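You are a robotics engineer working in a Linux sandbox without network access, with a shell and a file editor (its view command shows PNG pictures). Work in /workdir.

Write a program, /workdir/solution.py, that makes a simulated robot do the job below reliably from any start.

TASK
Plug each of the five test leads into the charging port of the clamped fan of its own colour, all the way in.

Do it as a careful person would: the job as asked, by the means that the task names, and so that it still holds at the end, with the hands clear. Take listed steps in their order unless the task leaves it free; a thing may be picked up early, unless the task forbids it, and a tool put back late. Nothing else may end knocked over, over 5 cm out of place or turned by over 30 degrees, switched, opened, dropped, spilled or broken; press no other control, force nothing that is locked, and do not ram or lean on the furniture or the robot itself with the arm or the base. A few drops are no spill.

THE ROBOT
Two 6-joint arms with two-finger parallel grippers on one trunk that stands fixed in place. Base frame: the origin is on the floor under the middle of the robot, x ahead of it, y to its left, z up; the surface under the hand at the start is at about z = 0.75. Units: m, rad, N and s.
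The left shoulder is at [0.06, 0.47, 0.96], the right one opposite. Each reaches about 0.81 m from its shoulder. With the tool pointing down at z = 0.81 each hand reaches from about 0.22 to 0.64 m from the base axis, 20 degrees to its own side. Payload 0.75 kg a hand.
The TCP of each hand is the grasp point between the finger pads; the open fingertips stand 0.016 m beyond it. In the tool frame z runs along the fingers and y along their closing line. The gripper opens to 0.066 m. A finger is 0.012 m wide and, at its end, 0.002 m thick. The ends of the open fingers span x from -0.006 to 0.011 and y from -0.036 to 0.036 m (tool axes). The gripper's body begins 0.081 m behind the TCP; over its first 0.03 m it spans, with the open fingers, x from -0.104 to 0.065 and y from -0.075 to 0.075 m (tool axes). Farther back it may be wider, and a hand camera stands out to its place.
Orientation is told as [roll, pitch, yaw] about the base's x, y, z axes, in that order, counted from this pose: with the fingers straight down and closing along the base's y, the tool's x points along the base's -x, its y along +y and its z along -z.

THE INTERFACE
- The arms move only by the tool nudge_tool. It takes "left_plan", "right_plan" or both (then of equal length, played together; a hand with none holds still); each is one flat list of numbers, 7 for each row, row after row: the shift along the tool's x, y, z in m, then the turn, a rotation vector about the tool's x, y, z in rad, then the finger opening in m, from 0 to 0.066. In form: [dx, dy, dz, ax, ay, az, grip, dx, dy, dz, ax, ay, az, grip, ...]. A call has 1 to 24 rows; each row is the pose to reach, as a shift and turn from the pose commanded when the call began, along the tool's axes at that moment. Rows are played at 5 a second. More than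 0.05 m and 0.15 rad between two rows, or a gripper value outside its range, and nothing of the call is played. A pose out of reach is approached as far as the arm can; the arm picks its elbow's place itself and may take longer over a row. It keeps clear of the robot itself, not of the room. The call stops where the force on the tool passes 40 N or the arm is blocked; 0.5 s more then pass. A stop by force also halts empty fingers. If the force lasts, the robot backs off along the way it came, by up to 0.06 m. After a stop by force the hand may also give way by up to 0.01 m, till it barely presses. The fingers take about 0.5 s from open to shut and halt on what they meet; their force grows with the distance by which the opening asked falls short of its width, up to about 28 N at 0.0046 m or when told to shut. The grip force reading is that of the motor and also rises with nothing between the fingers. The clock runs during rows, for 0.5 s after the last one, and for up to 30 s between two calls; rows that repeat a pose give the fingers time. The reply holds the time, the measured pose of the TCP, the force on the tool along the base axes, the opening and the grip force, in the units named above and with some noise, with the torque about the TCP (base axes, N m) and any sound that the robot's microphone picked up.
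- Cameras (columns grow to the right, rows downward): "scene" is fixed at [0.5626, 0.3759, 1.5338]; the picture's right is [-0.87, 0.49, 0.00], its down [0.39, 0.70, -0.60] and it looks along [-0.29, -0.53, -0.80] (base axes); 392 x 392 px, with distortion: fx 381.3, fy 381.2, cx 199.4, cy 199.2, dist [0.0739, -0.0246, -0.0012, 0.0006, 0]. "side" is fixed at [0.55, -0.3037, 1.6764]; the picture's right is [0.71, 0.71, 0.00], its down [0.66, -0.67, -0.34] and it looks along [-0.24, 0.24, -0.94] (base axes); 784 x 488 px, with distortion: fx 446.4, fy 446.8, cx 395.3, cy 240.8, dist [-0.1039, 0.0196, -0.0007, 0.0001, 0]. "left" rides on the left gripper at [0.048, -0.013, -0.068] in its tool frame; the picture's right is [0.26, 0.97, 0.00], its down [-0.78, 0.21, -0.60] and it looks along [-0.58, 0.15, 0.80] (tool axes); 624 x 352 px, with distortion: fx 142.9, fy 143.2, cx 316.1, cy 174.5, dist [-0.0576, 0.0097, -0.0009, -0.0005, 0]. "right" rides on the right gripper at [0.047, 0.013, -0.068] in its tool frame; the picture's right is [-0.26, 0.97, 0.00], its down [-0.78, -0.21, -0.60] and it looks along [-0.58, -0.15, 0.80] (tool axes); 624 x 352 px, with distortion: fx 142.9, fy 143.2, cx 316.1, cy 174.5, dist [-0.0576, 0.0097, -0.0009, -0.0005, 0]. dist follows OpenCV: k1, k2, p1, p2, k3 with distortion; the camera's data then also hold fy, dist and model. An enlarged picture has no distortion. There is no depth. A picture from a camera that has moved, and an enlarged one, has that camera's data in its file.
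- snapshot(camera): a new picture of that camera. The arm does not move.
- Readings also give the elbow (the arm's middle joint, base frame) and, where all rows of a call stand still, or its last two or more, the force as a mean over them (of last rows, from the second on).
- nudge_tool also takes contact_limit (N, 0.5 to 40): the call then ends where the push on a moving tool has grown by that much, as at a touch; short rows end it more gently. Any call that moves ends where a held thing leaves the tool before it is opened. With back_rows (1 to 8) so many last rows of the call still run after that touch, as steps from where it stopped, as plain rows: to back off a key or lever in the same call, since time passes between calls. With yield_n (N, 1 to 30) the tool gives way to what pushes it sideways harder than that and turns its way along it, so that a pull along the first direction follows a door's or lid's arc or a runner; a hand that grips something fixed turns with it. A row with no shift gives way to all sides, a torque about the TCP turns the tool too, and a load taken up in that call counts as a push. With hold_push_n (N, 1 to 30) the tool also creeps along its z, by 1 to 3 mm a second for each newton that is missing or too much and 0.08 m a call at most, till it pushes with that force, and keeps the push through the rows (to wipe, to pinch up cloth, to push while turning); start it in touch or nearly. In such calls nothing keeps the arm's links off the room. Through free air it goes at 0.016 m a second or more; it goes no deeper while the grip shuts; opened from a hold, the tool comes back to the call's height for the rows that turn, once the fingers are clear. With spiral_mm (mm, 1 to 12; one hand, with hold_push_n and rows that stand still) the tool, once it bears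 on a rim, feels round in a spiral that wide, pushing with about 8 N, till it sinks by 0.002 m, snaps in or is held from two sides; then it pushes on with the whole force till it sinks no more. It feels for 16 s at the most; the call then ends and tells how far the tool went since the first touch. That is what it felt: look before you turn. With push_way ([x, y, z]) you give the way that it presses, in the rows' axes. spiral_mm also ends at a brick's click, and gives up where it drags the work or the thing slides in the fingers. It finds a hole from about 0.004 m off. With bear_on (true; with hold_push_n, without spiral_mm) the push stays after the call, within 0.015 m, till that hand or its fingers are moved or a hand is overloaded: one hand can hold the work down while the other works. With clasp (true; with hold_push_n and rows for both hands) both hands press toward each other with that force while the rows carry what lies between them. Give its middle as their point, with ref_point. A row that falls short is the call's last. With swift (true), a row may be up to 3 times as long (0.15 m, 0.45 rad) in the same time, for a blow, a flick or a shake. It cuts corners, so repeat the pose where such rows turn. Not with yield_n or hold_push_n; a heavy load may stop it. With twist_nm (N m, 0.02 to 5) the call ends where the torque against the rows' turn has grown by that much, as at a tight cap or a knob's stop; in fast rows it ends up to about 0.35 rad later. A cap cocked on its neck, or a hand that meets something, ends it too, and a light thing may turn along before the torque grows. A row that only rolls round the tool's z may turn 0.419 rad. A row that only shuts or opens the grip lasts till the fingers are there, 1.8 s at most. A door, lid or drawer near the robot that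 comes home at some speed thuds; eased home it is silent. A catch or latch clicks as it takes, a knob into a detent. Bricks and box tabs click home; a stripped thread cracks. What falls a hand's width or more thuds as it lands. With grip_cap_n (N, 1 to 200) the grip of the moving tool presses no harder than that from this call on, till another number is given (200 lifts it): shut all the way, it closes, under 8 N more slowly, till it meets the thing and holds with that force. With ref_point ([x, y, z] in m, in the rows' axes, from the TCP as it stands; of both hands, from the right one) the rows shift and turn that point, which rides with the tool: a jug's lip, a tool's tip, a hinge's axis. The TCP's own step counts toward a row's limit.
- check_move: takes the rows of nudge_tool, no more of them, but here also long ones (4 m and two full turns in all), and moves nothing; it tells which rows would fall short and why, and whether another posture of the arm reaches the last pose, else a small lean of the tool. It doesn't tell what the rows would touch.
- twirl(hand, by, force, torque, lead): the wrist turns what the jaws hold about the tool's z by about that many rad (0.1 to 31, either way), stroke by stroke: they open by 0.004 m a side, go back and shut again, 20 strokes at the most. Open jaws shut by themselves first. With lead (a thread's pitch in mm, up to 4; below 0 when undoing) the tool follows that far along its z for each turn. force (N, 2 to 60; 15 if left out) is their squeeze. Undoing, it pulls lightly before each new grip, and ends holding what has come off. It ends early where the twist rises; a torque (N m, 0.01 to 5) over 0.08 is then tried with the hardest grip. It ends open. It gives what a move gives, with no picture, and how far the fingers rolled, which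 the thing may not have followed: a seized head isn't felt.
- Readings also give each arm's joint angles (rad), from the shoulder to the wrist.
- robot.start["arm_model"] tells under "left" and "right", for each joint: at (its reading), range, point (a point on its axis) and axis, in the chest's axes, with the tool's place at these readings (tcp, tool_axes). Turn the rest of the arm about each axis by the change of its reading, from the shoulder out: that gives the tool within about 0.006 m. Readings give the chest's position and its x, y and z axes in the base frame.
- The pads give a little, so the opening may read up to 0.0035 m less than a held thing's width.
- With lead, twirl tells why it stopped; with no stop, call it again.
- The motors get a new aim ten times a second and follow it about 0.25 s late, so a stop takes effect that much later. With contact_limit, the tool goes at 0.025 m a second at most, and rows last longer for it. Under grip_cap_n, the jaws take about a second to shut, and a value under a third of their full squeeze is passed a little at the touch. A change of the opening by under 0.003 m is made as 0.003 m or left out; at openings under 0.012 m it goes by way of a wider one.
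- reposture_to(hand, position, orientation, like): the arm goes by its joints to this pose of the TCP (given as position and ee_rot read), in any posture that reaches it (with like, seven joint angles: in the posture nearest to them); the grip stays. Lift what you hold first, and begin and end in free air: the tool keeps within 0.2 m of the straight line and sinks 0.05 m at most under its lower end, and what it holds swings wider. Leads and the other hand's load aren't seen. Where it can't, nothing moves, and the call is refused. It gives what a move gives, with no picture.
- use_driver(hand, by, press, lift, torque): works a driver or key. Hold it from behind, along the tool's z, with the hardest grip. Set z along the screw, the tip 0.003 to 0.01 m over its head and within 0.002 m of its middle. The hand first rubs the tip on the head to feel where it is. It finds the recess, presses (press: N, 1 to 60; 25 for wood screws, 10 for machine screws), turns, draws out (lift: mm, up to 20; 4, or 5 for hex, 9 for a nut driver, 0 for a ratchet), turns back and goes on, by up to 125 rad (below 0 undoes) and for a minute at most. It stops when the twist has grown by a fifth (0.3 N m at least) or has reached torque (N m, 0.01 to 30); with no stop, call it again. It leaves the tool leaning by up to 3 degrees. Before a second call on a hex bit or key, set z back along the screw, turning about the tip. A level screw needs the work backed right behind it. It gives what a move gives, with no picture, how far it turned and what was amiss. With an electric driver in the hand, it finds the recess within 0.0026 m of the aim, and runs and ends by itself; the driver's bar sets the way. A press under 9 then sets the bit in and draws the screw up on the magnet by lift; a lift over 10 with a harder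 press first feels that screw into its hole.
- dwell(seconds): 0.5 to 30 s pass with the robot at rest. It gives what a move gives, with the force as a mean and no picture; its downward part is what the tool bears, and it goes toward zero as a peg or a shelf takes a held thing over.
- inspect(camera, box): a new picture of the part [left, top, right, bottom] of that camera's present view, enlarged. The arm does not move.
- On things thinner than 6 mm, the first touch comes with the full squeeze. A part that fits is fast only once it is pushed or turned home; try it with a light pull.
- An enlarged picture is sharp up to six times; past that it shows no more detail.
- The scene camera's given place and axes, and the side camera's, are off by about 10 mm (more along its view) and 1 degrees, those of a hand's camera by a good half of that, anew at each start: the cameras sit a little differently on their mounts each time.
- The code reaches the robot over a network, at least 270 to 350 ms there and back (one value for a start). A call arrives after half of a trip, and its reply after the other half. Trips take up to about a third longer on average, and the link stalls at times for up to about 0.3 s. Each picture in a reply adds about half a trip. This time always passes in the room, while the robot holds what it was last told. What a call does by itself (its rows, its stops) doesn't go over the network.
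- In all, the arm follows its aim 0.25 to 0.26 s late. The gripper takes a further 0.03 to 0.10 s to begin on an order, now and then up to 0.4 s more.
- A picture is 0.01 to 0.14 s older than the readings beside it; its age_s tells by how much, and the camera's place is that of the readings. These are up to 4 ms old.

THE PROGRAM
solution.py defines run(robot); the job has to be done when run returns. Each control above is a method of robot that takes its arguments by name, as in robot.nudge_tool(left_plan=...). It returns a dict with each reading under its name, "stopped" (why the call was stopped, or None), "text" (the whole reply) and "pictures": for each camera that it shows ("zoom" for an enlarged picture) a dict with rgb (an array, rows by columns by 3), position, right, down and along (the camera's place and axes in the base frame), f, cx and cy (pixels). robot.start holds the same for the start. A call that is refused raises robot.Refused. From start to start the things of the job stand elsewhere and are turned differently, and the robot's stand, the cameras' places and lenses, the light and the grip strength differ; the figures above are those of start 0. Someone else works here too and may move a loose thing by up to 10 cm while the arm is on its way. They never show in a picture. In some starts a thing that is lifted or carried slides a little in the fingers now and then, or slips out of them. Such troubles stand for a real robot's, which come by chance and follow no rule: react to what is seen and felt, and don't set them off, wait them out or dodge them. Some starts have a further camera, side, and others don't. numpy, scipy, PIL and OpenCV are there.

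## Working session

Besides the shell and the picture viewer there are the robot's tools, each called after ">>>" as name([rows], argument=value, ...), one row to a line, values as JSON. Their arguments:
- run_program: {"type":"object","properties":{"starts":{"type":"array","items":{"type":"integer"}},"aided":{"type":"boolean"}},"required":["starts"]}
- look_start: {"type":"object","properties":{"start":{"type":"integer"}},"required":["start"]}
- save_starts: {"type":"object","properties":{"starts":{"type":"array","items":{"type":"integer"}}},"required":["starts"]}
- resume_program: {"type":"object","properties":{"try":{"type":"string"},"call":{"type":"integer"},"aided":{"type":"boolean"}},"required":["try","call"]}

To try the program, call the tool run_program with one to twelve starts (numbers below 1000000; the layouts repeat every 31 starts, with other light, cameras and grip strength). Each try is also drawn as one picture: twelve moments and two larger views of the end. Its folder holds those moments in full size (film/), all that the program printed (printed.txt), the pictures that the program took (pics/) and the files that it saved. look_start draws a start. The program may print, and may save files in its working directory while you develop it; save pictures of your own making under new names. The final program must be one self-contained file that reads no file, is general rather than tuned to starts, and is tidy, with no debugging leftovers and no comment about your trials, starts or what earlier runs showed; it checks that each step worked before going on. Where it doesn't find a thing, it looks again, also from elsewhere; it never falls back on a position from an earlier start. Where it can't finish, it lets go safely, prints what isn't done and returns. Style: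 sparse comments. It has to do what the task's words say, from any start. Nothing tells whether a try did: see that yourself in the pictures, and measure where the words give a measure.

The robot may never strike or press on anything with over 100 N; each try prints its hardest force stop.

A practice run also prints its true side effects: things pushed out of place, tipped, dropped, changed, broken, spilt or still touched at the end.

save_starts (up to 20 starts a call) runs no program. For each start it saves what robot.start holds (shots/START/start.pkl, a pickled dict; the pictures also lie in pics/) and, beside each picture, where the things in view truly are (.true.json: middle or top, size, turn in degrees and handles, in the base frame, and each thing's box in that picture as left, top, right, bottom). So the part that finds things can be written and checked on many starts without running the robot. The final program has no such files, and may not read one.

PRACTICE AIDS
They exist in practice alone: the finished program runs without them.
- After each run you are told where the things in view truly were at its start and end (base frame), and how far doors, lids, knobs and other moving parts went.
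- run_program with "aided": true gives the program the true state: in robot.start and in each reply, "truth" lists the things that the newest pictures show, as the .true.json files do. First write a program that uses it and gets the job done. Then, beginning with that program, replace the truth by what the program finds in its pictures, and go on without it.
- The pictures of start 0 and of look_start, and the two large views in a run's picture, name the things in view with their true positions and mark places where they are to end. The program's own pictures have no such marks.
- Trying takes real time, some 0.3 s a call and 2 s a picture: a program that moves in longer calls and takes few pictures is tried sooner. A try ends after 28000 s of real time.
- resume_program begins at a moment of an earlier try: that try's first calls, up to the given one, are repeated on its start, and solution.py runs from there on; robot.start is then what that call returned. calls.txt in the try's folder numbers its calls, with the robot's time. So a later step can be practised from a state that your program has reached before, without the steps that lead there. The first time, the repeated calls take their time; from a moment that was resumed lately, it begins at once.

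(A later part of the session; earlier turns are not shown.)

View /workdir/v/a.png

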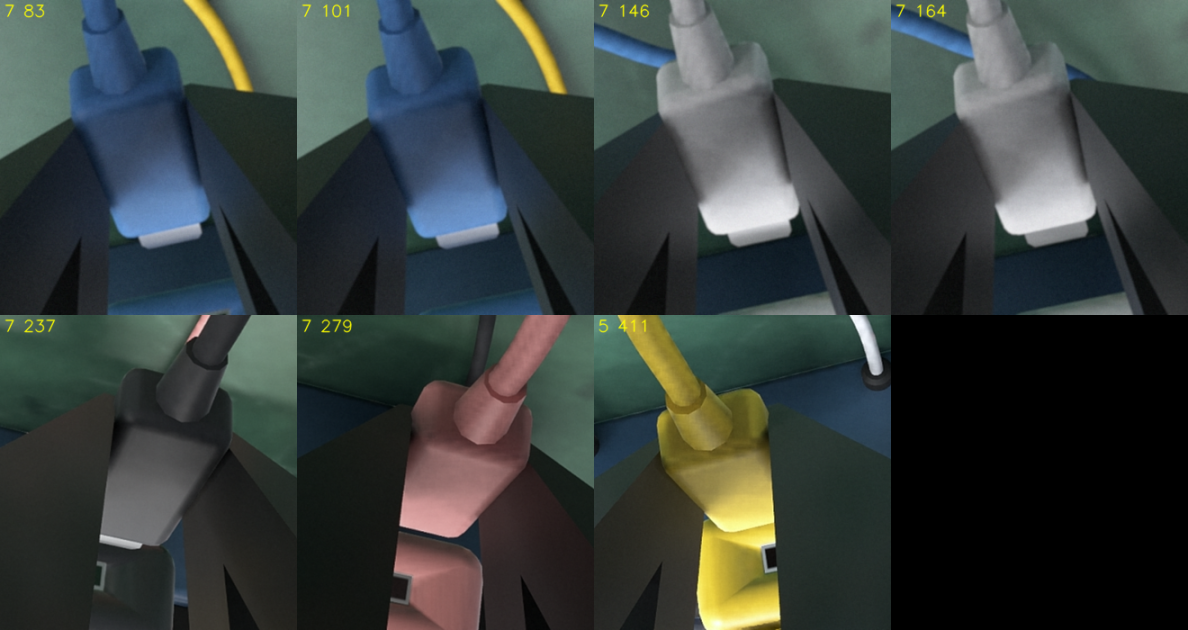

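```bash
cd /workdir && ls && wc -l src/*.py && cat build.sh && cat src/a_geom.py src/b_arm.py
```

```text
__pycache__
brief.sh
build.sh
dev
embed.py
mont.py
old
pics
runs
shots
show.py
solution.py
src
start0
v
  192 src/a_geom.py
  206 src/b_arm.py
   42 src/c_port.py
   75 src/d_survey.py
  133 src/e_plug.py
  113 src/f_find.py
  325 src/g_hand.py
  250 src/h_job.py
 1336 total
#!/bin/bash
# usage: build.sh [dev/exp.py]  -> solution.py
cd /workdir
if [ -z "$1" ]; then cat src/*.py > solution.py; else cat src/*.py dev/rec.py "$@" > solution.py; fi
python3 -m py_compile solution.py
"""Plugs five coloured test leads into the charging ports of the clamped fans of the same colour."""
import contextlib
import copy
import itertools

import cv2
import numpy as np
from scipy.optimize import linear_sum_assignment
from scipy.spatial.transform import Rotation

X, Y, Z = np.eye(3)
FINGERS_DOWN = np.diag([-1.0, 1.0, -1.0])
JOINTS = [0, 1, 3, 4, 5, 6]
STIFFNESS = np.array([75, 230, 170, 50, 120, 10.0])
OPEN, RELEASE = 0.066, 0.028
REACH = 0.975
FINGERTIP = np.array([0.0025, 0, 0.016])
TABLE, CLEAR_HEIGHT = 0.75, 0.88
PITCH = -0.35

# Sizes of the equipment.
PORT_HALF, PORT_RIM = np.array([0.0048, 0.00185]), 0.00073
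PORT_HEIGHT, PORT_PITCH = 0.0665, 0.08
HANDLE = np.array([0.1, 0.042, 0.032])
TIP, TIP_CHAMFER = np.array([0.0065, 0.0083, 0.0026]), np.array([0.00186, 0.00084, 0.00084])
BODY, BODY_ROUND = np.array([0.024, 0.0125, 0.0085]), 0.002
RELIEF = 0.007
PLUG_MIDDLE = -(TIP[0] + BODY[0] / 2) * X
LYING = BODY[2] / 2 - PORT_HEIGHT
GROMMET, CORD = np.array([0.05, 0.02, -0.0585]), 0.225
SPOT_X = -0.056

# Lowest and highest redness, blueness and brightness of each colour.
COLOURS = {"pink": [(0.11, -0.17, -0.7), (1.5, 0.17, 3)],
           "yellow": [(-0.07, -4, -0.6), (0.7, -0.28, 3)],
           "blue": [(-1.5, 0.11, -0.45), (-0.07, 1.5, 3)],
           "white": [(-0.1, -0.1, 0.2), (0.1, 0.1, 3)],
           "black": [(-0.11, -0.06, -1.8), (0.1, 0.16, 0.0)]}


# ---------------------------------------------------------------- geometry

def turn(vector):
    return cv2.Rodrigues(np.asarray(vector, float))[0]


def pose(rotation=np.eye(3), position=(0, 0, 0)):
    T = np.eye(4)
    T[:3, :3], T[:3, 3] = rotation, position
    return T


def twist(v):
    return pose(turn(v[3:6]), v[:3])


def inverse(T):
    return pose(T[:3, :3].T, -T[:3, :3].T @ T[:3, 3])


def apply(T, points):
    return np.asarray(points, float) @ T[:3, :3].T + T[:3, 3]


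def difference(A, B):
    """Shift and turn, in base axes, from pose A to pose B."""
    return np.r_[B[:3, 3] - A[:3, 3], Rotation.from_matrix(B[:3, :3] @ A[:3, :3].T).as_rotvec()]


def moved(T, step):
    return pose(turn(step[3:6]) @ T[:3, :3] if len(step) > 3 else T[:3, :3], T[:3, 3] + step[:3])


def heading(T):
    return np.arctan2(T[1, 0], T[0, 0])


def norm(v):
    return float(np.linalg.norm(v))


def attitude(pitch, yaw=0.0):
    return turn(yaw * Z) @ turn(pitch * Y) @ FINGERS_DOWN


def grid(*axes):
    return np.array(list(itertools.product(*axes)))


def span(reach, step):
    return np.arange(-round(reach / step), round(reach / step) + 1) * step


def fit(residuals, x, mean, sigma, rounds=5, soft=2.0):
    """Robust Gauss-Newton fit with a Gaussian prior. Returns the estimate and its covariance."""
    x, sigma = np.array(x, float), np.asarray(sigma, float)
    for _ in range(rounds):
        r = residuals(x)
        J = np.array([residuals(x + 1e-3 * step) - r for step in np.diag(sigma)]).T * 1e3
        weights = 1 / (1 + (r / soft) ** 2)
        information = J.T @ (weights[:, None] * J) + np.eye(len(x))
        x -= sigma * np.linalg.solve(information, J.T @ (weights * r) + (x - mean) / sigma)
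    return x, np.linalg.inv(information) * np.outer(sigma, sigma)


class View:
    """A picture, its lens, and the camera's pose as the motors read it."""

    def __init__(self, picture):
        self.rgb = np.asarray(picture["rgb"], np.float32)
        self.f = np.array([picture["f"], picture.get("fy", picture["f"])], float)
        self.c = np.array([picture["cx"], picture["cy"]], float)
        self.dist = picture.get("dist")
        axes = np.array([picture["right"], picture["down"], picture["along"]], float).T
        self.read = pose(Rotation.from_matrix(axes).as_matrix(), picture["position"])
        self.size = np.array(self.rgb.shape[1::-1])

    def project(self, points):
        """Pixels of points given in the camera's frame."""
        xy = points[..., :2] / np.maximum(points[..., 2:], 1e-4)
        if self.dist is not None:
            k1, k2, p1, p2 = self.dist[:4]
            x, y = xy[..., 0], xy[..., 1]
            r2 = np.minimum(x * x + y * y, 9.0)
            k = 1 + k1 * r2 + k2 * r2 * r2
            xy = np.stack([x * k + 2 * p1 * x * y + p2 * (r2 + 2 * x * x),
                           y * k + p1 * (r2 + 2 * y * y) + 2 * p2 * x * y], -1)
        return xy * self.f + self.c

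    def at(self, joints, width):
        """This lens with the arm in another posture."""
        view = copy.copy(self)
        view.joints, view.width = joints, width
        return view

    def holds(self, uv, margin=0):
        return np.all((uv >= margin) & (uv <= self.size - 1 - margin), -1)

    def sample(self, uv, image=None):
        uv = np.asarray(uv, np.float32)
        return cv2.remap(self.rgb if image is None else image, uv[..., 0], uv[..., 1], cv2.INTER_LINEAR,
                         borderMode=cv2.BORDER_REPLICATE)


def hull(uv):
    return cv2.convexHull(uv.astype(np.float32), returnPoints=False).ravel()


def depth_in(polygon, uv):
    """How far each pixel lies inside a convex polygon; negative outside."""
    edges = np.roll(polygon, -1, 0) - polygon
    normals = np.stack([-edges[:, 1], edges[:, 0]], 1) / (np.linalg.norm(edges, axis=1)[:, None] + 1e-9)
    normals *= np.sign(((polygon.mean(0) - polygon) * normals).sum(1))[:, None]
    return (uv @ normals.T - (polygon * normals).sum(1)).min(-1)


def outline(view, corners, spacing):
    """Points along the silhouette of a convex solid: mixing weights of its corners, and outward normals."""
    uv = view.project(corners)
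    ring = hull(uv)
    ends = np.roll(ring, -1)
    lengths = np.linalg.norm(uv[ends] - uv[ring], axis=1)
    stations = np.r_[0, np.cumsum(lengths)]
    along = np.arange(spacing / 2, stations[-1], spacing)
    edge = np.searchsorted(stations, along) - 1
    share = (along - stations[edge]) / lengths[edge]
    a, b = ring[edge], ends[edge]
    share = share / corners[b, 2] / (share / corners[b, 2] + (1 - share) / corners[a, 2])
    weights = np.zeros((len(along), len(corners)))
    weights[np.arange(len(along)), a] = 1 - share
    weights[np.arange(len(along)), b] = share
    tangents = (uv[b] - uv[a]) / lengths[edge, None]
    normals = np.stack([tangents[:, 1], -tangents[:, 0]], 1)
    normals *= np.sign(((uv[a] - uv[ring].mean(0)) * normals).sum(1))[:, None]
    return weights, normals


def profiles(view, image, uv, normals, reach, width=2):
    """Image values along each normal at half-pixel steps, averaged a little along the edge."""
    offsets = np.arange(-reach, reach + 0.01, 0.5)
    line = uv[:, None] + offsets[:, None] * normals[:, None]
    tangents = normals[:, None, ::-1] * [1, -1]
    return offsets, np.mean([view.sample(line + t * tangents, image) for t in range(-width, width + 1)], 0)


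def peaks(offsets, strength):
    """Sub-sample place and height of the highest value in each row."""
    rows = np.arange(len(strength))
    best = np.clip(strength.argmax(1), 1, len(offsets) - 2)
    left, mid, right = (strength[rows, best + k] for k in (-1, 0, 1))
    shift = np.clip(0.5 * (left - right) / np.minimum(left - 2 * mid + right, -1e-9), -1, 1)
    return offsets[best] + shift * (offsets[1] - offsets[0]), mid


# ---------------------------------------------------------------- arms

class Chain:
    """Kinematics of one arm."""

    def __init__(self, start, side):
        model = start["arm_model"][side]
        chest = np.array(start["chest position"], float)
        self.rest = np.array(model["at"])[JOINTS]
        self.points = np.array(model["point"])[JOINTS] + chest
        self.axes = np.array([axis / norm(axis) for axis in np.array(model["axis"])[JOINTS]])
        self.home = pose(Rotation.from_matrix(np.transpose(model["tool_axes"])).as_matrix(), model["tcp"] + chest)

    def stretch(self, tool):
        """The wrist's distance from the shoulder at this pose, as a share of the arm's full length."""
        shoulder, elbow, wrist = self.points[[1, 2, 4]]
        return norm(apply(tool @ inverse(self.home), wrist) - shoulder) / (norm(elbow - shoulder) + norm(wrist - elbow))

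    def links(self, joints):
        frames = [np.eye(4)]
        for axis, point, angle in zip(self.axes, self.points, joints - self.rest):
            R = turn(axis * angle)
            frames.append(frames[-1] @ pose(R, point - R @ point))
        return frames

    def tool(self, joints):
        return self.links(joints)[-1] @ self.home

    def jacobian(self, joints, point=(0, 0, 0)):
        """Motion of a point of the tool, and the tool's turn, for each joint."""
        frames = self.links(joints)
        axes = np.array([T[:3, :3] @ axis for T, axis in zip(frames, self.axes)])
        pivots = np.array([apply(T, p) for T, p in zip(frames, self.points)])
        return np.vstack([np.cross(axes, apply(frames[-1] @ self.home, point) - pivots).T, axes.T])

    def solve(self, target, joints):
        joints = np.array(joints, float)
        for _ in range(40):
            error = difference(self.tool(joints), target)
            if np.abs(error).max() < 1e-6:
                break
            J = self.jacobian(joints)
            step = np.linalg.solve(J.T @ J + 1e-7 * np.eye(6), J.T @ error)
            joints += step * min(1, 0.3 / np.abs(step).max())
        return joints


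class Arm:
    """An arm and its camera. `read` and `aim` are as the motors have them; all other poses are calibrated."""

    def __init__(self, robot, side):
        self.robot, self.side = robot, side
        self.sign = 1 if side == "left" else -1
        self.chain = Chain(robot.start, side)
        self.offsets = np.zeros(6)
        self.take(robot.start)
        self.aim, self.grip = self.read, OPEN
        self.sounds = ""
        self.lens = View(robot.start["pictures"][side])
        self.mount = inverse(self.read) @ self.lens.read
        self.mounts_read = [self.mount]

    def take(self, reply):
        side = self.side
        self.reply = reply
        self.read = pose(Rotation.from_euler("xyz", reply[side + "_ee_rot"]).as_matrix() @ FINGERS_DOWN,
                         reply[side + "_position"])
        self.joints = self.chain.solve(self.read, np.array(reply[side + "_joint angles"])[JOINTS])
        self.width = reply[side + "_width"]
        self.force = np.array(reply.get(side + "_mean force", reply[side + "_wrist_force"]), float)

    @property
    def tool(self):
        return self.chain.tool(self.joints + self.offsets)

    def camera(self, view=None):
        return self.chain.tool((self.joints if view is None else view.joints) + self.offsets) @ self.mount

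    def joints_for(self, target):
        return self.chain.solve(target, self.joints + self.offsets) - self.offsets

    def rows(self, aims):
        steps = [difference(np.eye(4), inverse(self.aim) @ T) for T in aims]
        return {self.side + "_plan": [float(x) for step in steps for x in (*step, self.grip)]}

    def play(self, aims, **options):
        """Commands the poses in turn. False if the arm was stopped."""
        while aims:
            part, aims = aims[:24], aims[24:]
            self.take(self.robot.nudge_tool(**self.rows(part), **options))
            self.sounds += "".join(line for line in self.reply["text"].splitlines() if line.startswith("heard"))
            self.aim = part[-1]
            if self.reply["stopped"] or "out of reach" in self.reply["text"]:
                self.aim = self.read
                aims = self.path(aims, 0.02)
            if self.reply["stopped"]:
                return False
        return True

    def path(self, aims, pace):
        poses, last = [], self.aim
        for aim in aims:
            step = difference(last, aim)
            count = int(max(norm(step[:3]) / pace, norm(step[3:]) / min(0.12, 8 * pace))) + 1
            poses += [moved(last, step * k / count) for k in range(1, count + 1)]
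            last = aim
        return poses

    def go(self, *targets, pace=0.035, rest=0, **options):
        poses = self.path([self.chain.tool(self.joints_for(T)) for T in targets], pace)
        return self.play(poses + poses[-1:] * rest, **options)

    def shift(self, step, pace=0.01, rest=0, **options):
        poses = self.path([moved(self.aim, np.asarray(step, float))], pace)
        return self.play(poses + poses[-1:] * rest, **options)

    def steer(self, target, point, way, advance, push=0.0):
        """One short step along `way` that keeps a point of the tool on its line to the target.

        `push` adds that many newtons along the way, without bending the soft joints off the line."""
        error = difference(self.tool @ pose(position=point), target @ pose(position=point))
        across = error[:3] - way * (error[:3] @ way)
        J = self.chain.jacobian(self.joints + self.offsets, point)
        wanted = np.r_[0.7 * across + advance * way, 0.3 * error[3:]]
        step = np.linalg.solve(J.T @ J + 1e-5 * np.eye(6), J.T @ wanted) + J[:3].T @ way * push / STIFFNESS
        poses = self.path([self.chain.tool(self.chain.solve(self.aim, self.joints) + step)], 0.003)
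        return self.play(poses + poses[-1:])

    def relax(self):
        self.play(self.path([self.read], 0.008))

        self.grip = opening
        self.play([self.aim] * 2)

    def look(self, at=None, zoom=6.0):
        """A picture; enlarged around the point `at` if one is given."""
        if at is None:
            reply = self.robot.snapshot(camera=self.side)
        else:
            half = self.lens.size / zoom / 2
            middle = np.clip(self.lens.project(apply(inverse(self.camera()), at)), half, self.lens.size - half)
            corner = np.round(middle - half)
            box = np.r_[corner, np.minimum(corner + np.round(2 * half), self.lens.size)]
            reply = self.robot.inspect(camera=self.side, box=[int(edge) for edge in box])
        view = View(next(iter(reply["pictures"].values())))
        self.mounts_read.append(inverse(self.read) @ view.read)
        mount = np.median(self.mounts_read, 0)
        mount[:3, :3] = Rotation.from_matrix(mount[:3, :3]).as_matrix()
        view.joints = self.chain.solve(view.read @ inverse(mount), self.joints)
        view.width = self.width
        return view


# ---------------------------------------------------------------- fingers

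def finger(width, sign, length=0.03):
    """Corners of the end of a finger, in the tool's frame."""
    tip = np.array([[0.005, 0, 0], [-0.005, 0, 0], [0.005, 0.0016, 0], [-0.005, 0.0016, 0]])
    taper = np.array([[0.194, 0.096, -1], [-0.351, 0.096, -1], [0.194, 0.45, -1], [-0.351, 0.45, -1]])
    return (np.vstack([tip, tip + length * taper]) + FINGERTIP + [0, width / 2, 0]) * [1, sign, 1]


def finger_edges(view, mount, spacing):
    """Points of the fingertips' silhouettes in the tool's frame, and their normals in the picture."""
    points, normals = [], []
    for sign in (-1, 1):
        corners = finger(view.width, sign)
        weights, outward = outline(view, apply(inverse(mount), corners), spacing)
        near_tip = (weights @ corners)[:, 2] > FINGERTIP[2] - 0.022
        points.append((weights @ corners)[near_tip])
        normals.append(outward[near_tip])
    return np.vstack(points), np.vstack(normals)


def fit_mount(views, nominal):
    """The camera's true place on the hand, from the fingers' outlines, and the share of them that fits."""
    images = [np.sqrt(view.rgb[..., 1]) for view in views]
    shifts = grid(span(0.01, 0.001), span(0.01, 0.001), span(0.021, 0.003))
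    scores = np.zeros(len(shifts))
    for view, image in zip(views, images):
        points, normals = finger_edges(view, nominal, 10)
        uv = view.project(apply(inverse(nominal), points) - shifts[:, None])
        blurred = cv2.GaussianBlur(image, (0, 0), 2.5)
        step = view.sample(uv + 5 * normals, blurred) - view.sample(uv - 5 * normals, blurred)
        scores += (np.maximum(np.clip(step, 0, 1.5), np.clip(-step, 0, 1.0)) * view.holds(uv, 5)).sum(1)
    x = np.r_[shifts[scores.argmax()], 0, 0, 0]
    for reach in (10, 5, 3):
        edges = []
        for view, image in zip(views, images):
            points, normals = finger_edges(view, nominal @ twist(x), 4)
            uv = view.project(apply(inverse(nominal @ twist(x)), points))
            offsets, values = profiles(view, cv2.GaussianBlur(image, (0, 0), 0.8), uv, normals, reach)
            slope = np.gradient(values, axis=1)
            found = uv + peaks(offsets, np.maximum(slope, -0.6 * slope))[0][:, None] * normals
            seen = view.holds(uv, reach)
            edges.append((view, points[seen], normals[seen], found[seen]))

        def residuals(x):
            T = inverse(nominal @ twist(x))
            return np.concatenate([((v.project(apply(T, p)) - uv) * n).sum(1) for v, p, n, uv in edges])

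        x, _ = fit(residuals, x, 0, [0.004, 0.004, 0.008, 0.007, 0.007, 0.007], soft=reach / 4)
    return nominal @ twist(x), np.mean(np.abs(residuals(x)) < 1)
```

```bash
cd /workdir && cat src/e_plug.py src/f_find.py
```

```text
# ---------------------------------------------------------------- plugs
# A plug's frame lies in the middle of its metal end, x pointing out of it, z across its flat side.

def lying_at(x, y, yaw=0.0):
    """The pose, in the fixture's frame, of a plug flat on the table with its middle at this place."""
    return pose(turn(yaw * Z), (x, y, LYING)) @ pose(position=-PLUG_MIDDLE)


def plug_parts():
    """Corners of the body, the metal tip and the strain relief."""
    signs = grid((-1, 1), (-1, 1), (-1, 1))
    octant = np.array([v for v in itertools.product(range(5), repeat=3) if sum(v) == 4])
    rounded = BODY / 2 - BODY_ROUND + BODY_ROUND * octant / np.linalg.norm(octant, axis=1)[:, None]
    body = (signs[:, None] * rounded).reshape(-1, 3) + PLUG_MIDDLE
    section = signs[:4] * (Y + Z)
    tip = np.vstack([section * TIP / 2 - TIP[0] * X, section * TIP / 2 - TIP_CHAMFER[0] * X,
                     section * (TIP / 2 - TIP_CHAMFER)])
    angles = np.arange(16) * np.pi / 8
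    ring = np.c_[np.zeros(16), np.cos(angles), np.sin(angles)]
    relief = np.vstack([ring * 0.003, ring * 0.00225 - RELIEF * X]) - (TIP[0] + BODY[0]) * X
    return body, tip, relief


def plug_edges(view, T, spacing):
    """Points of the visible outline of a plug at pose T in the camera's frame, and their normals in the picture."""
    parts = plug_parts()
    body, _, relief = (uv[hull(uv)] for uv in (view.project(apply(T, corners)) for corners in parts))
    edges = []
    for corners, cover in zip(parts, (relief, body, None)):
        weights, normals = outline(view, apply(T, corners), spacing)
        points = weights @ corners
        if cover is None:
            keep = weights[:, :16].any(1) & weights[:, 16:].any(1)
        else:
            keep = depth_in(cover, view.project(apply(T, points))) < -0.0004 * view.f[0] / T[2, 3]
        edges.append(np.c_[points, normals][keep])
    return np.hsplit(np.vstack(edges), [3])


def clear_of(shapes, uv, margin):
    clear = np.ones(uv.shape[:-1], bool)
    for shape in shapes:
        clear &= depth_in(shape, uv) < -margin
    return clear


def colour_mask(view, colour):
    return likeness(tones(view.rgb, np.median(view.rgb[..., 1])), colour)


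def search_plug(view, T, trials, blockers, colour, blur=0.2):
    """Of the trial twists of a plug about its middle, the one whose outline best fits the edges and the colour."""
    scale = view.f[0] / T[2, 3] / 1000
    image = cv2.GaussianBlur(np.dstack([np.sqrt(view.rgb), colour_mask(view, colour)]), (0, 0), blur * scale + 0.4)
    points, normals = plug_edges(view, T, 3.5 * blur * scale)
    turned = (points - PLUG_MIDDLE) @ Rotation.from_rotvec(trials[:, 3:]).as_matrix().transpose(0, 2, 1)
    uv = view.project(apply(T, turned + trials[:, None, :3] + PLUG_MIDDLE))
    gap = (1.75 * blur * scale + 0.5) * normals
    step = view.sample(uv - gap, image) - view.sample(uv + gap, image)
    score = np.minimum(np.linalg.norm(step[..., :3], axis=2), 2.0) + 2 * step[..., 3]
    usable = view.holds(uv, 2) & clear_of(blockers, uv, 0.2 * scale)
    best = trials[np.where(usable, score, 1.0).mean(1).argmax()]
    return T @ pose(position=PLUG_MIDDLE) @ twist(best) @ pose(position=-PLUG_MIDDLE)


def fit_plug(view, T, expected, sigma, blockers):
    """Fits a plug's outline, starting at T. Poses are in the camera's frame; sigma is in the plug's.

    Returns the pose and the share of the outline that was found."""
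    image = cv2.GaussianBlur(np.sqrt(view.rgb), (0, 0), 0.8)
    scale = view.f[0] / T[2, 3] / 1000
    middle = pose(position=PLUG_MIDDLE)
    x = difference(np.eye(4), inverse(expected @ middle) @ T @ middle)
    for reach in np.array([0.7, 0.5, 0.3, 0.2]) * scale + 1:
        points, normals = plug_edges(view, T, 0.2 * scale + 1)
        uv = view.project(apply(T, points))
        usable = view.holds(uv, reach) & clear_of(blockers, uv, 0.2 * scale)
        if usable.sum() < 20:
            return T, 0.0
        points, normals, uv = points[usable], normals[usable], uv[usable]
        offsets, values = profiles(view, image, uv, normals, round(reach))
        shift, strength = peaks(offsets, np.linalg.norm(np.gradient(values, axis=1), axis=2))
        found = uv + shift[:, None] * normals
        trust = np.clip(strength / 0.2, 0, 1)

        def residuals(x):
            uv = view.project(apply(expected @ middle @ twist(x), points - PLUG_MIDDLE))
            return ((uv - found) * normals).sum(1) * trust / 2

        x, _ = fit(residuals, x, 0, sigma, 3, soft=max(0.35, reach / 10))
        T = expected @ middle @ twist(x) @ inverse(middle)
    return T, float(np.mean((np.abs(residuals(x)) < 0.5 * trust) & (trust > 0.4)))


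def finger_shapes(view, mount, signs=(-1, 1)):
    shapes = [view.project(apply(inverse(mount), finger(view.width, sign, 0.055))) for sign in signs]
    return [uv[hull(uv)] for uv in shapes]


def plug_in_hand(view, mount, expected, colour):
    """The held plug's pose in the tool's frame, and the share of its outline that was found."""
    blockers = finger_shapes(view, mount, [np.sign(mount[1, 3])])
    T = inverse(mount) @ expected
    trials = grid(span(0.0105, 0.0007), [0], span(0.0045, 0.0009), [0], span(0.5, 0.1), [0])
    found, share = fit_plug(view, search_plug(view, T, trials, blockers, colour), T,
                            [0.004, 0.0003, 0.002, 0.02, 0.15, 0.02], blockers)
    return mount @ found, share


def colour_share(view, T, colour):
    """How much of a plug's upper face has this colour."""
    face = grid(span(0.008, 0.001), span(0.003, 0.001), [BODY[2] / 2]) + PLUG_MIDDLE
    return float(view.sample(view.project(apply(T, face))[None], colour_mask(view, colour)).mean())


def plug_on_table(view, camera, mount, guess, colour):
    """A loose plug's pose near the guess, flat or propped on a cord, and the share of its outline that was found."""
    fingers, fits = finger_shapes(view, mount), []
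    level = inverse(camera) @ lying_at(*apply(guess, PLUG_MIDDLE)[:2], heading(guess))
    for end, propped in itertools.product((np.eye(4), pose(turn(np.pi * Z), 2 * PLUG_MIDDLE)), (0, 1)):
        heights, lifts = ((0.004, 0.01), span(0.002, 0.002)) if propped else ([0], [0])
        coarse = grid(span(0.014, 0.002), span(0.014, 0.002), heights, [0], [0], span(0.45, 0.15))
        fine = grid(span(0.003, 0.00075), span(0.0015, 0.00075), lifts, [0], [0], span(0.12, 0.06))
        T = search_plug(view, search_plug(view, level @ end, coarse, fingers, colour, 0.5), fine, fingers, colour)
        sigma = [0.003, 0.003, 0.003, 0.08, 0.08, 0.1] if propped else [0.003, 0.003, 0.0005, 0.02, 0.02, 0.1]
        for _ in range(1 + propped):
            T, share = fit_plug(view, T, T, sigma, fingers)
        if not propped or apply(camera @ T, PLUG_MIDDLE)[2] > LYING - 0.002:
            fits.append((share * min(1.0, 2.5 * colour_share(view, T, colour)) - 0.05 * propped, len(fits), T))
    share, _, T = max(fits)
    return camera @ T, share


# ---------------------------------------------------------------- colours and overviews

def tones(rgb, level):
    """Logarithmic redness, blueness and brightness against the given level."""
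    red, green, blue = np.moveaxis(np.log(rgb + 10), -1, 0)
    return np.stack([red - green, blue - green, green - np.log(level + 10)], -1)


def likeness(tone, colour):
    low, high = COLOURS[colour]
    inside = np.minimum(tone - low, high - tone) / [0.08, 0.08, 0.25]
    return np.clip(inside + 0.5, 0, 1).prod(-1).astype(np.float32)


def top_view(view, camera, xs, ys, height):
    """The picture laid onto a level plane (rows along x), and the pixel that each point came from."""
    points = np.stack(np.broadcast_arrays(xs[:, None], ys, height), -1)
    seen = apply(inverse(camera), points)
    uv = view.project(seen)
    uv[seen[..., 2] < 0.3 * np.linalg.norm(seen, axis=-1)] = -9
    return view.sample(uv), uv


def find_fans(view, camera):
    """The fans' colours from right to left and the rough places of their ports, or None."""
    step = 0.003
    xs, ys = np.arange(0.22, 0.72, step), np.arange(-0.42, 0.42, step)
    rgb, uv = top_view(view, camera, xs, ys, TABLE + PORT_HEIGHT + HANDLE[2] / 2)
    tone = tones(rgb, np.median(view.rgb[:view.size[1] // 3, :, 1]))
    maps = []
    for colour in COLOURS:
        like = likeness(tone, colour) * view.holds(uv)
        handle = cv2.blur(like, (8, 13), anchor=(4, 0))
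        ahead = np.maximum(cv2.blur(like, (8, 6), anchor=(4, 5)), 1.5 * cv2.blur(like, (8, 24), anchor=(4, 23)))
        flanks = (np.roll(handle, 13, 1) + np.roll(handle, -13, 1)) / 2
        maps.append(np.maximum(handle - 0.5 * np.roll(ahead, 4, 0) - 0.5 * flanks, 0))
    maps = np.array(maps)
    near = np.array([cv2.dilate(m, np.ones((3, 3), np.uint8)) for m in maps])
    best = (0.0,)
    for scale, yaw in itertools.product(np.arange(0.8, 1.25, 0.06), np.arange(-0.36, 0.37, 0.06)):
        places = np.round(np.outer(np.arange(-2, 3), [-np.sin(yaw), np.cos(yaw)]) * scale * PORT_PITCH / step).astype(int)
        stack = np.array([np.roll(near, -place, (1, 2)) for place in places])
        total = stack.max(0).sum(0) + stack.max(1).sum(0)
        middle = np.unravel_index(total.argmax(), total.shape)
        table = stack[:, :, middle[0], middle[1]]
        order = linear_sum_assignment(-table)[1]
        if table[range(5), order].sum() > best[0]:
            best = (table[range(5), order].sum(), table[range(5), order].min(), order, places + middle)
    if best[0] == 0 or best[1] < 0.15:
        return None
    ports = []
    for index, (row, column) in zip(*best[2:]):
        rows, columns = np.indices(maps[index].shape)
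        weights = maps[index] ** 6 * (np.hypot(rows - row, columns - column) < 6)
        ports.append([np.average(xs[rows], weights=weights), np.average(ys[columns], weights=weights),
                      TABLE + PORT_HEIGHT])
    return [list(COLOURS)[index] for index in best[2]], np.array(ports), best[1]


class TableMap:
    """The table in front of the fans, from above, in the fixture's frame."""

    STEP = 0.0015

    def __init__(self, view, camera, mount):
        self.xs, self.ys = np.arange(-0.21, 0.1, self.STEP), np.arange(-0.36, 0.36, self.STEP)
        height = 0.005 - PORT_HEIGHT
        rgb, uv = top_view(view, camera, self.xs, self.ys, height)
        points = np.stack(np.broadcast_arrays(self.xs[:, None], self.ys, height), -1)
        rays = points - camera[:3, 3]
        at_face = camera[:3, 3] - rays * camera[0, 3] / np.maximum(rays[..., :1], 1e-3)
        behind_fans = (points[..., 0] > 0) & (at_face[..., 2] > -0.019) & (np.abs(at_face[..., 1]) < 0.24)
        in_box = (points[..., 0] > GROMMET[0] - 0.003) & (np.abs(points[..., 1]) < 0.23)
        in_tool = rays @ camera[:3, :3] @ mount[:3, :3].T
        edge = FINGERTIP + 0.008 * X - mount[:3, 3]
        behind_hand = in_tool[..., 0] * edge[2] < in_tool[..., 2] * edge[0]
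        steep = -rays[..., 2] > 0.55 * np.linalg.norm(rays, axis=-1)
        self.seen = view.holds(uv) & steep & ~(behind_fans | in_box | behind_hand)
        work = self.seen & (points[..., 0] > -0.12) & (np.abs(points[..., 1]) < 0.25)
        tone = tones(rgb, np.median(rgb[work, 1]) if work.any() else 128)
        self.like = {colour: likeness(tone, colour) * self.seen for colour in COLOURS}

    def plugs(self, colour, count=3):
        """Likely places of a plug, best first, as (score, pose); its direction may be reversed."""
        xs, ys = np.mgrid[-14:15, -14:15] * self.STEP
        yaws, scores = np.arange(-8, 8) * np.pi / 16, []
        for yaw in yaws:
            along, across = xs * np.cos(yaw) + ys * np.sin(yaw), ys * np.cos(yaw) - xs * np.sin(yaw)
            strips = [(np.abs(along) < 0.011) & (np.abs(across - offset) < half)
                      for offset, half in ((0, 0.0052), (-0.0125, 0.003), (0.0125, 0.003))]
            body, *flanks = (cv2.filter2D(self.like[colour], -1, strip / strip.sum()) for strip in strips)
            scores.append(body - 0.5 * np.max(flanks, 0) - 0.5 * np.mean(flanks, 0))
        score, best = np.max(scores, 0), np.argmax(scores, 0)
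        found = []
        for _ in range(count):
            row, column = np.unravel_index(score.argmax(), score.shape)
            if score[row, column] < 0.3:
                break
            found.append((score[row, column], lying_at(self.xs[row], self.ys[column], yaws[best[row, column]])))
            cv2.circle(score, (int(column), int(row)), 14, 0, -1)
        return found

    def cords(self):
        """How much of each colour (rows) leaves each grommet (columns)."""
        rows = (self.xs > GROMMET[0] - 0.04) & (self.xs < GROMMET[0] - 0.008)
        return np.array([[self.like[colour][rows][:, np.abs(self.ys - grommet(index)[1]) < 0.008].max(1).mean()
                          for index in range(5)] for colour in COLOURS])


def grommet(index):
    return GROMMET + (index - 2) * PORT_PITCH * Y
```

```bash
cd /workdir && cat src/g_hand.py
```

```text
# ---------------------------------------------------------------- handling

class Trouble(Exception):
    pass


def port_pose(index, depth=0.0):
    return pose(position=(depth, (index - 2) * PORT_PITCH, 0))


def grip_for(pitch, back=0.0):
    """The tool's pose in a plug's frame: the fingers beside its body, their tips level with its underside."""
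    tips = PLUG_MIDDLE + [-0.001 - back, 0, 0.005 * abs(np.sin(pitch)) - BODY[2] / 2]
    return pose(attitude(pitch), tips) @ pose(position=-FINGERTIP)


def backed(tool, distance):
    return tool @ pose(position=-distance * Z)


def room(tool, filled):
    """The gap that the half-open fingers leave to the fixture and to the plugs that are in."""
    edges = np.vstack([finger(RELEASE, sign, length)[6:] for length in np.arange(0, 0.08, 0.004) for sign in (-1, 1)])
    points = apply(tool, np.vstack([edges * [1, share, 1] for share in (1, 0.7, 0.4, 0.1)]))
    boxes = [(port_pose(index, HANDLE[0] / 2)[:3, 3], HANDLE / 2) for index in range(5)]
    boxes += [(port_pose(index, -0.017)[:3, 3], (0.017, 0.007, 0.005)) for index in filled]
    boxes += [((GROMMET[0] + 0.1, 0, -0.03), (0.105, 0.235, 0.07))]
    return min((np.abs(points - middle) - half).max(1).min() for middle, half in boxes)


class Hand:
    """What one arm can do at the fixture. Poses passed in and out are in the fixture's frame."""

    def __init__(self, robot, side):
        self.arm = Arm(robot, side)
        self.survey = None
        self.held, self.colour = None, None

    def world(self, T):
        return self.survey.frame @ T

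    def local(self, T):
        return inverse(self.survey.frame) @ T

    def stretch(self, T):
        return self.arm.chain.stretch(self.world(T))

    def within_reach(self, T, limit=REACH):
        while self.arm.chain.stretch(T) > limit:
            toward = (self.arm.chain.points[1] - T[:3, 3]) * [1, 1, 0]
            T = moved(T, 0.002 * toward / norm(toward))
        return T

    def above(self, T):
        return self.within_reach(backed(T, max(0, CLEAR_HEIGHT - T[2, 3]) / max(0.6, -T[2, 2])))

    def travel(self, T):
        """Moves the empty hand, over the fans and cords if it has far to go."""
        arm, target = self.arm, self.within_reach(self.world(T))
        near = norm((target - arm.tool)[:2, 3]) < 0.03
        if not ((near or arm.go(self.above(arm.tool), self.above(target))) and arm.go(target, pace=0.02, rest=1)):
            raise Trouble("the hand was stopped on its way")

    def park(self, shift=(0, 0, 0)):
        arm = self.arm
        clear = self.above(arm.tool)
        higher = self.within_reach(moved(clear, np.array([-0.01, 0, max(0, 0.93 - clear[2, 3])])), 0.955)
        arm.go(clear, higher, pose(attitude(-0.1), np.array([0.31, 0.39 * arm.sign, 1.0]) + shift))

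    def best_grip(self, plugs, filled, steepest):
        """The easiest grip that suits a plug at all these places, as (cost, grip); the cost is infinite if none does."""
        best = (np.inf, None)
        for pitch, back in itertools.product(np.arange(-0.15, steepest - 0.01, -0.1), (0, 0.003, 0.006)):
            grip = grip_for(pitch, back)
            stretch = max(self.stretch(plug @ grip) for plug in plugs)
            cost = 0.25 * abs(pitch - PITCH) + 10 * back + max(stretch, 0.9) + 4 * max(stretch - 0.945, 0)
            if stretch < REACH - 0.003 and cost < best[0]:
                gap = min(room(plug @ grip, filled) for plug in plugs)
                cost += 30 * max(0.007 - gap, 0)
                if gap > 0.002 and cost < best[0]:
                    best = (cost, grip)
        return best

    # Calibration

    def find_fingers(self):
        arm, nominal, fits = self.arm, self.arm.mount, []
        for shift in ((0, 0, 0), (0.08, -0.08 * arm.sign, -0.04), (0.04, -0.2 * arm.sign, 0)):
            self.park(shift)
            views = []
            for opening in (0.025, 0.06):
                arm.set_grip(opening)
                views.append(arm.look(apply(arm.tool, FINGERTIP - 0.01 * Z), 3.5))
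            fits.append(fit_mount(views, nominal))
            if fits[-1][1] > 0.75:
                break
        arm.mount = max(fits, key=lambda found: found[1])[0]
        log('fingers', [round(f[1], 2) for f in fits], mm(difference(np.eye(4), inverse(nominal) @ arm.mount)))

    def find_fixture(self):
        """Finds the fans and calibrates the arm on their ports. Returns their colours from right to left."""
        arm, mount = self.arm, self.arm.mount
        for x, y, z, pitch in ((0.33, 0.06, 1.02, -0.3), (0.3, 0.0, 1.05, -0.2), (0.42, 0.08, 1.02, -0.4),
                               (0.34, 0.2, 1.05, -0.3), (0.28, 0.06, 1.0, -0.45)):
            arm.offsets, arm.mount, arm.grip = np.zeros(6), mount, OPEN
            arm.go(self.within_reach(pose(attitude(pitch), (x, y * arm.sign, z)), 0.955), rest=1)
            view = arm.look()
            fans = find_fans(view, arm.camera(view))
            if fans:
                self.survey = Survey(arm, view, fans[1])
                with contextlib.suppress(Trouble):
                    if self.sight_ports():
                        return fans[0]
                self.park()
            log('FIXTURE MISSED', fans)
        raise Trouble("the fans were not found")

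    def sight_ports(self):
        arm, survey = self.arm, self.survey
        near = [index for index in range(5)[::-arm.sign] if self.stretch(port_pose(index) @ grip_for(PITCH)) < 0.95]
        outer, middle, inner = (near[0], near[len(near) // 2], near[-1]) if near else (2 + 2 * arm.sign,) * 3
        inward = -arm.sign * Y
        for index, offset, pitch, spread in ((middle, [-0.07, 0, 0.05], -0.4, 0),
                                             (middle, [-0.04, 0, 0.06] - 0.02 * inward, -0.45, 2),
                                             (outer, [-0.085, 0, -0.01] + 0.01 * inward, -0.35, 0),
                                             (outer, [-0.03, 0, 0.02], -0.35, 0),
                                             (inner, [-0.085, 0, -0.01], -0.35, 0),
                                             (inner, [-0.03, 0, 0.02], -0.35, 0)):
            self.travel(port_pose(index) @ pose(attitude(pitch), offset))
            for other in sorted(range(max(0, index - spread), min(5, index + spread + 1)), key=lambda k: abs(k - index)):
                if spread == 0 or other != index:
                    self.sight_port(other)
            if len(survey.sightings) == 5 and spread:
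                return False
        return survey.agreeing() >= max(5, len(survey.sightings) - 7)

    def sight_port(self, index):
        arm, survey = self.arm, self.survey
        here = arm.lens.at(arm.joints, arm.width)
        if survey.hidden(here, index):
            return False
        return survey.sight(arm.look(survey.port(index)[:3, 3], 6 if survey.doubt(here, index) < 0.004 else 3.5), index)

    def preview(self, index, grip):
        """Sights a port from the posture in which the plug will go in."""
        self.arm.grip = OPEN
        self.travel(port_pose(index, -0.008) @ grip)
        seen = self.sight_port(index)
        log('sight', seen, self.survey.residuals(self.survey.x)[-2:].round(1))

    # Looking for plugs

    def scan(self, y, back=0.0):
        arm = self.arm
        station = self.world(pose(attitude(3 * back - 0.25), (-0.06 - back, y, 0.09)))
        self.travel(self.local(self.within_reach(station, 0.955)))
        view = arm.look(apply(arm.camera(), (0, -0.62, 1)), 1.8)
        return TableMap(view, self.local(arm.camera(view)), arm.mount)

    def look_at(self, plug, grip):
        arm = self.arm
        arm.grip = 0.05
        self.travel(backed(plug @ grip, 0.03))
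        view = arm.look(apply(self.world(plug), PLUG_MIDDLE), 6)
        return view, self.local(arm.camera(view))

    def measure_lying(self, plug, grip, colour):
        """A close look at a loose plug: its exact pose, or None."""
        view, camera = self.look_at(plug, grip)
        found, share = plug_on_table(view, camera, self.arm.mount, plug, colour)
        log('lying', round(share, 2), mm(apply(found, PLUG_MIDDLE) - [0, 0, LYING]), Rotation.from_matrix(found[:3, :3]).as_euler('xyz').round(2))
        return found if share > 0.45 else None

    def measure_seated(self, index, grip, colour):
        """A close look at the plug in a port: its pose and how far it is from home, or None."""
        home = self.local(self.survey.port(index)) @ pose(position=TIP[0] * X)
        view, camera = self.look_at(home, grip)
        fingers, expected = finger_shapes(view, self.arm.mount), inverse(camera) @ home
        trials = grid(span(0.0035, 0.0005) - 0.002, span(0.001, 0.0005), [0], [0], [0], [0])
        T, share = fit_plug(view, search_plug(view, expected, trials, fingers, colour), expected,
                            [0.003, 0.0005, 0.0003, 0.02, 0.03, 0.02], fingers)
        log('seated', colour, round(share, 2), round(colour_share(view, T, colour), 2), mm(difference(home, camera @ T)))
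        return (camera @ T, -(inverse(expected) @ T)[0, 3]) if share > 0.4 else None

    def measure_held(self):
        arm = self.arm
        if arm.width < 0.0095:
            raise Trouble("the plug slipped out")
        view = arm.look(apply(arm.tool @ self.held, PLUG_MIDDLE + 0.002 * X), 6)
        held, share = plug_in_hand(view, arm.mount, self.held, self.colour)
        log('held', round(share, 2), mm(difference(np.eye(4), inverse(self.held) @ held)), arm.width)
        if share > 0.35:
            self.held = held
        return view

    # Moving plugs

    def advance(self, target, point, way, beyond):
        """Leads a point of the tool along a line to the target and a little beyond, or until it meets the table."""
        arm, stalls = self.arm, 0

        def remaining():
            return apply(target, point) - apply(arm.tool, point)

        for _ in range(25):
            before = remaining()
            left = before @ way
            if left < 0.0005 - beyond or stalls == 2:
                return
            off_line = left > 0.009 and norm(before - left * way) > 0.0004 + 0.1 * left
            step = 0.001 if off_line else 0.004 if left > 0.006 else min(0.0025, left + beyond + 0.0005)
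            if not arm.steer(target, point, way, step):
                raise Trouble("the hand was stopped on its way down")
            stalls = stalls + 1 if left - remaining() @ way < 0.0008 and left < 0.0045 else 0
            log('  0.0', mm(-remaining()), arm.force.round(), level=2)

    def grasp(self, plug, grip, colour, beyond):
        """Shuts the fingers on a plug; higher up if a cord lies beside it."""
        arm, target = self.arm, self.world(plug @ grip)
        arm.grip = 0.02
        arm.go(backed(target, 0.017), pace=0.008)
        self.advance(target, FINGERTIP, target[:3, 2], beyond)
        for rise in (0.0035, 0.0):
            gap = (apply(arm.tool, FINGERTIP) - apply(target, FINGERTIP)) @ self.world(plug)[:3, :3]
            arm.set_grip(0.0)
            log('pick', mm(gap), arm.width)
            if 0.0102 < arm.width < 0.0126:
                self.held, self.colour = inverse(grip) @ pose(position=-gap * [1, 0, 1]), colour
                return
            if arm.width < 0.0102 or not rise:
                break
            arm.set_grip(0.02)
            arm.go(moved(target, 0.012 * Z), pace=0.005)
            self.advance(moved(target, rise * Z), FINGERTIP, -Z, 0.0)
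        self.let_go()
        raise Trouble("the fingers did not close on the plug")

    def pick(self, plug, grip, colour):
        self.grasp(plug, grip, colour, 0.002)
        self.carry(moved(plug, np.array([min(-0.008, -0.015 - plug[0, 3]), 0, 0.02])))
        self.measure_held()

    def plug(self):
        return self.local(self.arm.tool @ self.held)

    def carry(self, *plugs):
        stops = [self.within_reach(self.world(plug @ inverse(self.held)), REACH + 0.005) for plug in plugs]
        if not self.arm.go(*stops, pace=0.012, rest=1):
            raise Trouble("the hand was stopped while carrying")

    def bring(self, goal, filled):
        """Carries the held plug to the goal, around the plugs that are already in."""
        (x, y, z), end = self.plug()[:3, 3], goal[1, 3]
        passed = [port for port in (port_pose(index)[1, 3] for index in filled) if min(y, end) - 0.04 < port < max(y, end) + 0.04]
        if passed:
            last = end if goal[2, 3] < -0.01 else np.clip(end, min(passed) - 0.04, max(passed) + 0.04)
            stops = [(-0.05, y, z), (-0.05, y, 0.02), (-0.05, last, 0.02)]
        else:
            stops = [(min(x, -0.03), y, max(z, goal[2, 3]))]
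        self.carry(*[pose(position=stop) for stop in stops], goal)

    def let_go(self):
        arm = self.arm
        arm.relax()
        arm.set_grip(RELEASE)
        self.held = None
        arm.go(self.within_reach(backed(arm.tool, 0.032)), pace=0.008, rest=1)

    def lay_down(self, spot, filled):
        self.bring(moved(spot, 0.03 * Z), filled)
        self.carry(moved(spot, 0.012 * Z))
        self.advance(self.world(spot @ inverse(self.held)), apply(self.held, PLUG_MIDDLE), -Z, 0.002)
        self.let_go()

    # Plugging in

    def depth(self, index):
        """Where the held plug's end is, seen from a port's mouth."""
        return (inverse(self.survey.port(index)) @ self.arm.tool @ self.held)[:3, 3]

    def push_in(self, index, offset):
        """Leads the plug into the port in short steps and presses it home. True if it went in."""
        arm, port = self.arm, self.survey.port(index)
        target, way, tip = port @ pose(position=offset) @ inverse(self.held), port[:3, 0], self.held[:3, 3]
        arm.sounds, push, progress, waits = "", 0.0, 1.0, 0
        for _ in range(45):
            before = self.depth(index) - offset
            advance, more = (0.003 if before[0] < -0.007 else 0.002), 0.0
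            if -0.0045 < before[0] < -0.001 and norm(before[1:]) > 0.0007 and waits < 5:
                advance, waits = 0.0004, waits + 1
            elif before[0] >= -0.001 and progress < 0.001:
                advance, more = max(progress, 0.0), 2.5
            push += more
            if push > (26 if before[0] > 0.0022 else 11):
                return False
            moved_on = arm.steer(target, tip, way, advance, more)
            depth = self.depth(index)[0]
            progress = depth - before[0] + (0.001 if advance == 0.0004 else 0)
            log(' %4.1f' % push, mm(self.depth(index)), arm.force.round(), arm.sounds, level=2)
            if "snap" in arm.sounds or depth > TIP[0] + 0.002:
                arm.steer(target, tip, way, 0.001, 2.5 if push < 20 else 0.0)
                return True
            if not moved_on or arm.width < 0.0095:
                return False
        return False

    def insert(self, index):
        arm = self.arm
        for y, z in ((0, 0), (0, 0), (0, 0.8), (0, -0.8), (0.8, 0), (-0.8, 0), (0, 1.5), (0, -1.5)):
            view = self.measure_held()
            corners = apply(inverse(arm.mount) @ self.held, np.vstack(plug_parts()[:2]))
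            seen = self.survey.sight(view, index, [view.project(corners)[hull(view.project(corners))]])
            tool = port_pose(index, TIP[0]) @ inverse(self.held)
            if room(tool, ()) < 0.001 or self.stretch(tool) > REACH + 0.003 or tool[2, 2] > -0.7:
                raise Trouble("the plug sits badly in the fingers")
            done = self.push_in(index, np.array([0, y, z]) / 1000)
            log('push', done, mm(self.depth(index)), arm.sounds, 'sighted' if seen else '')
            if done or self.depth(index)[0] > TIP[0] - 0.0005:
                return self.let_go()
            arm.relax()
            arm.shift(-0.012 * self.survey.port(index)[:3, 0], pace=0.004)
            self.carry(port_pose(index, -0.024), port_pose(index, -0.016))
        raise Trouble("the plug did not go in")
```

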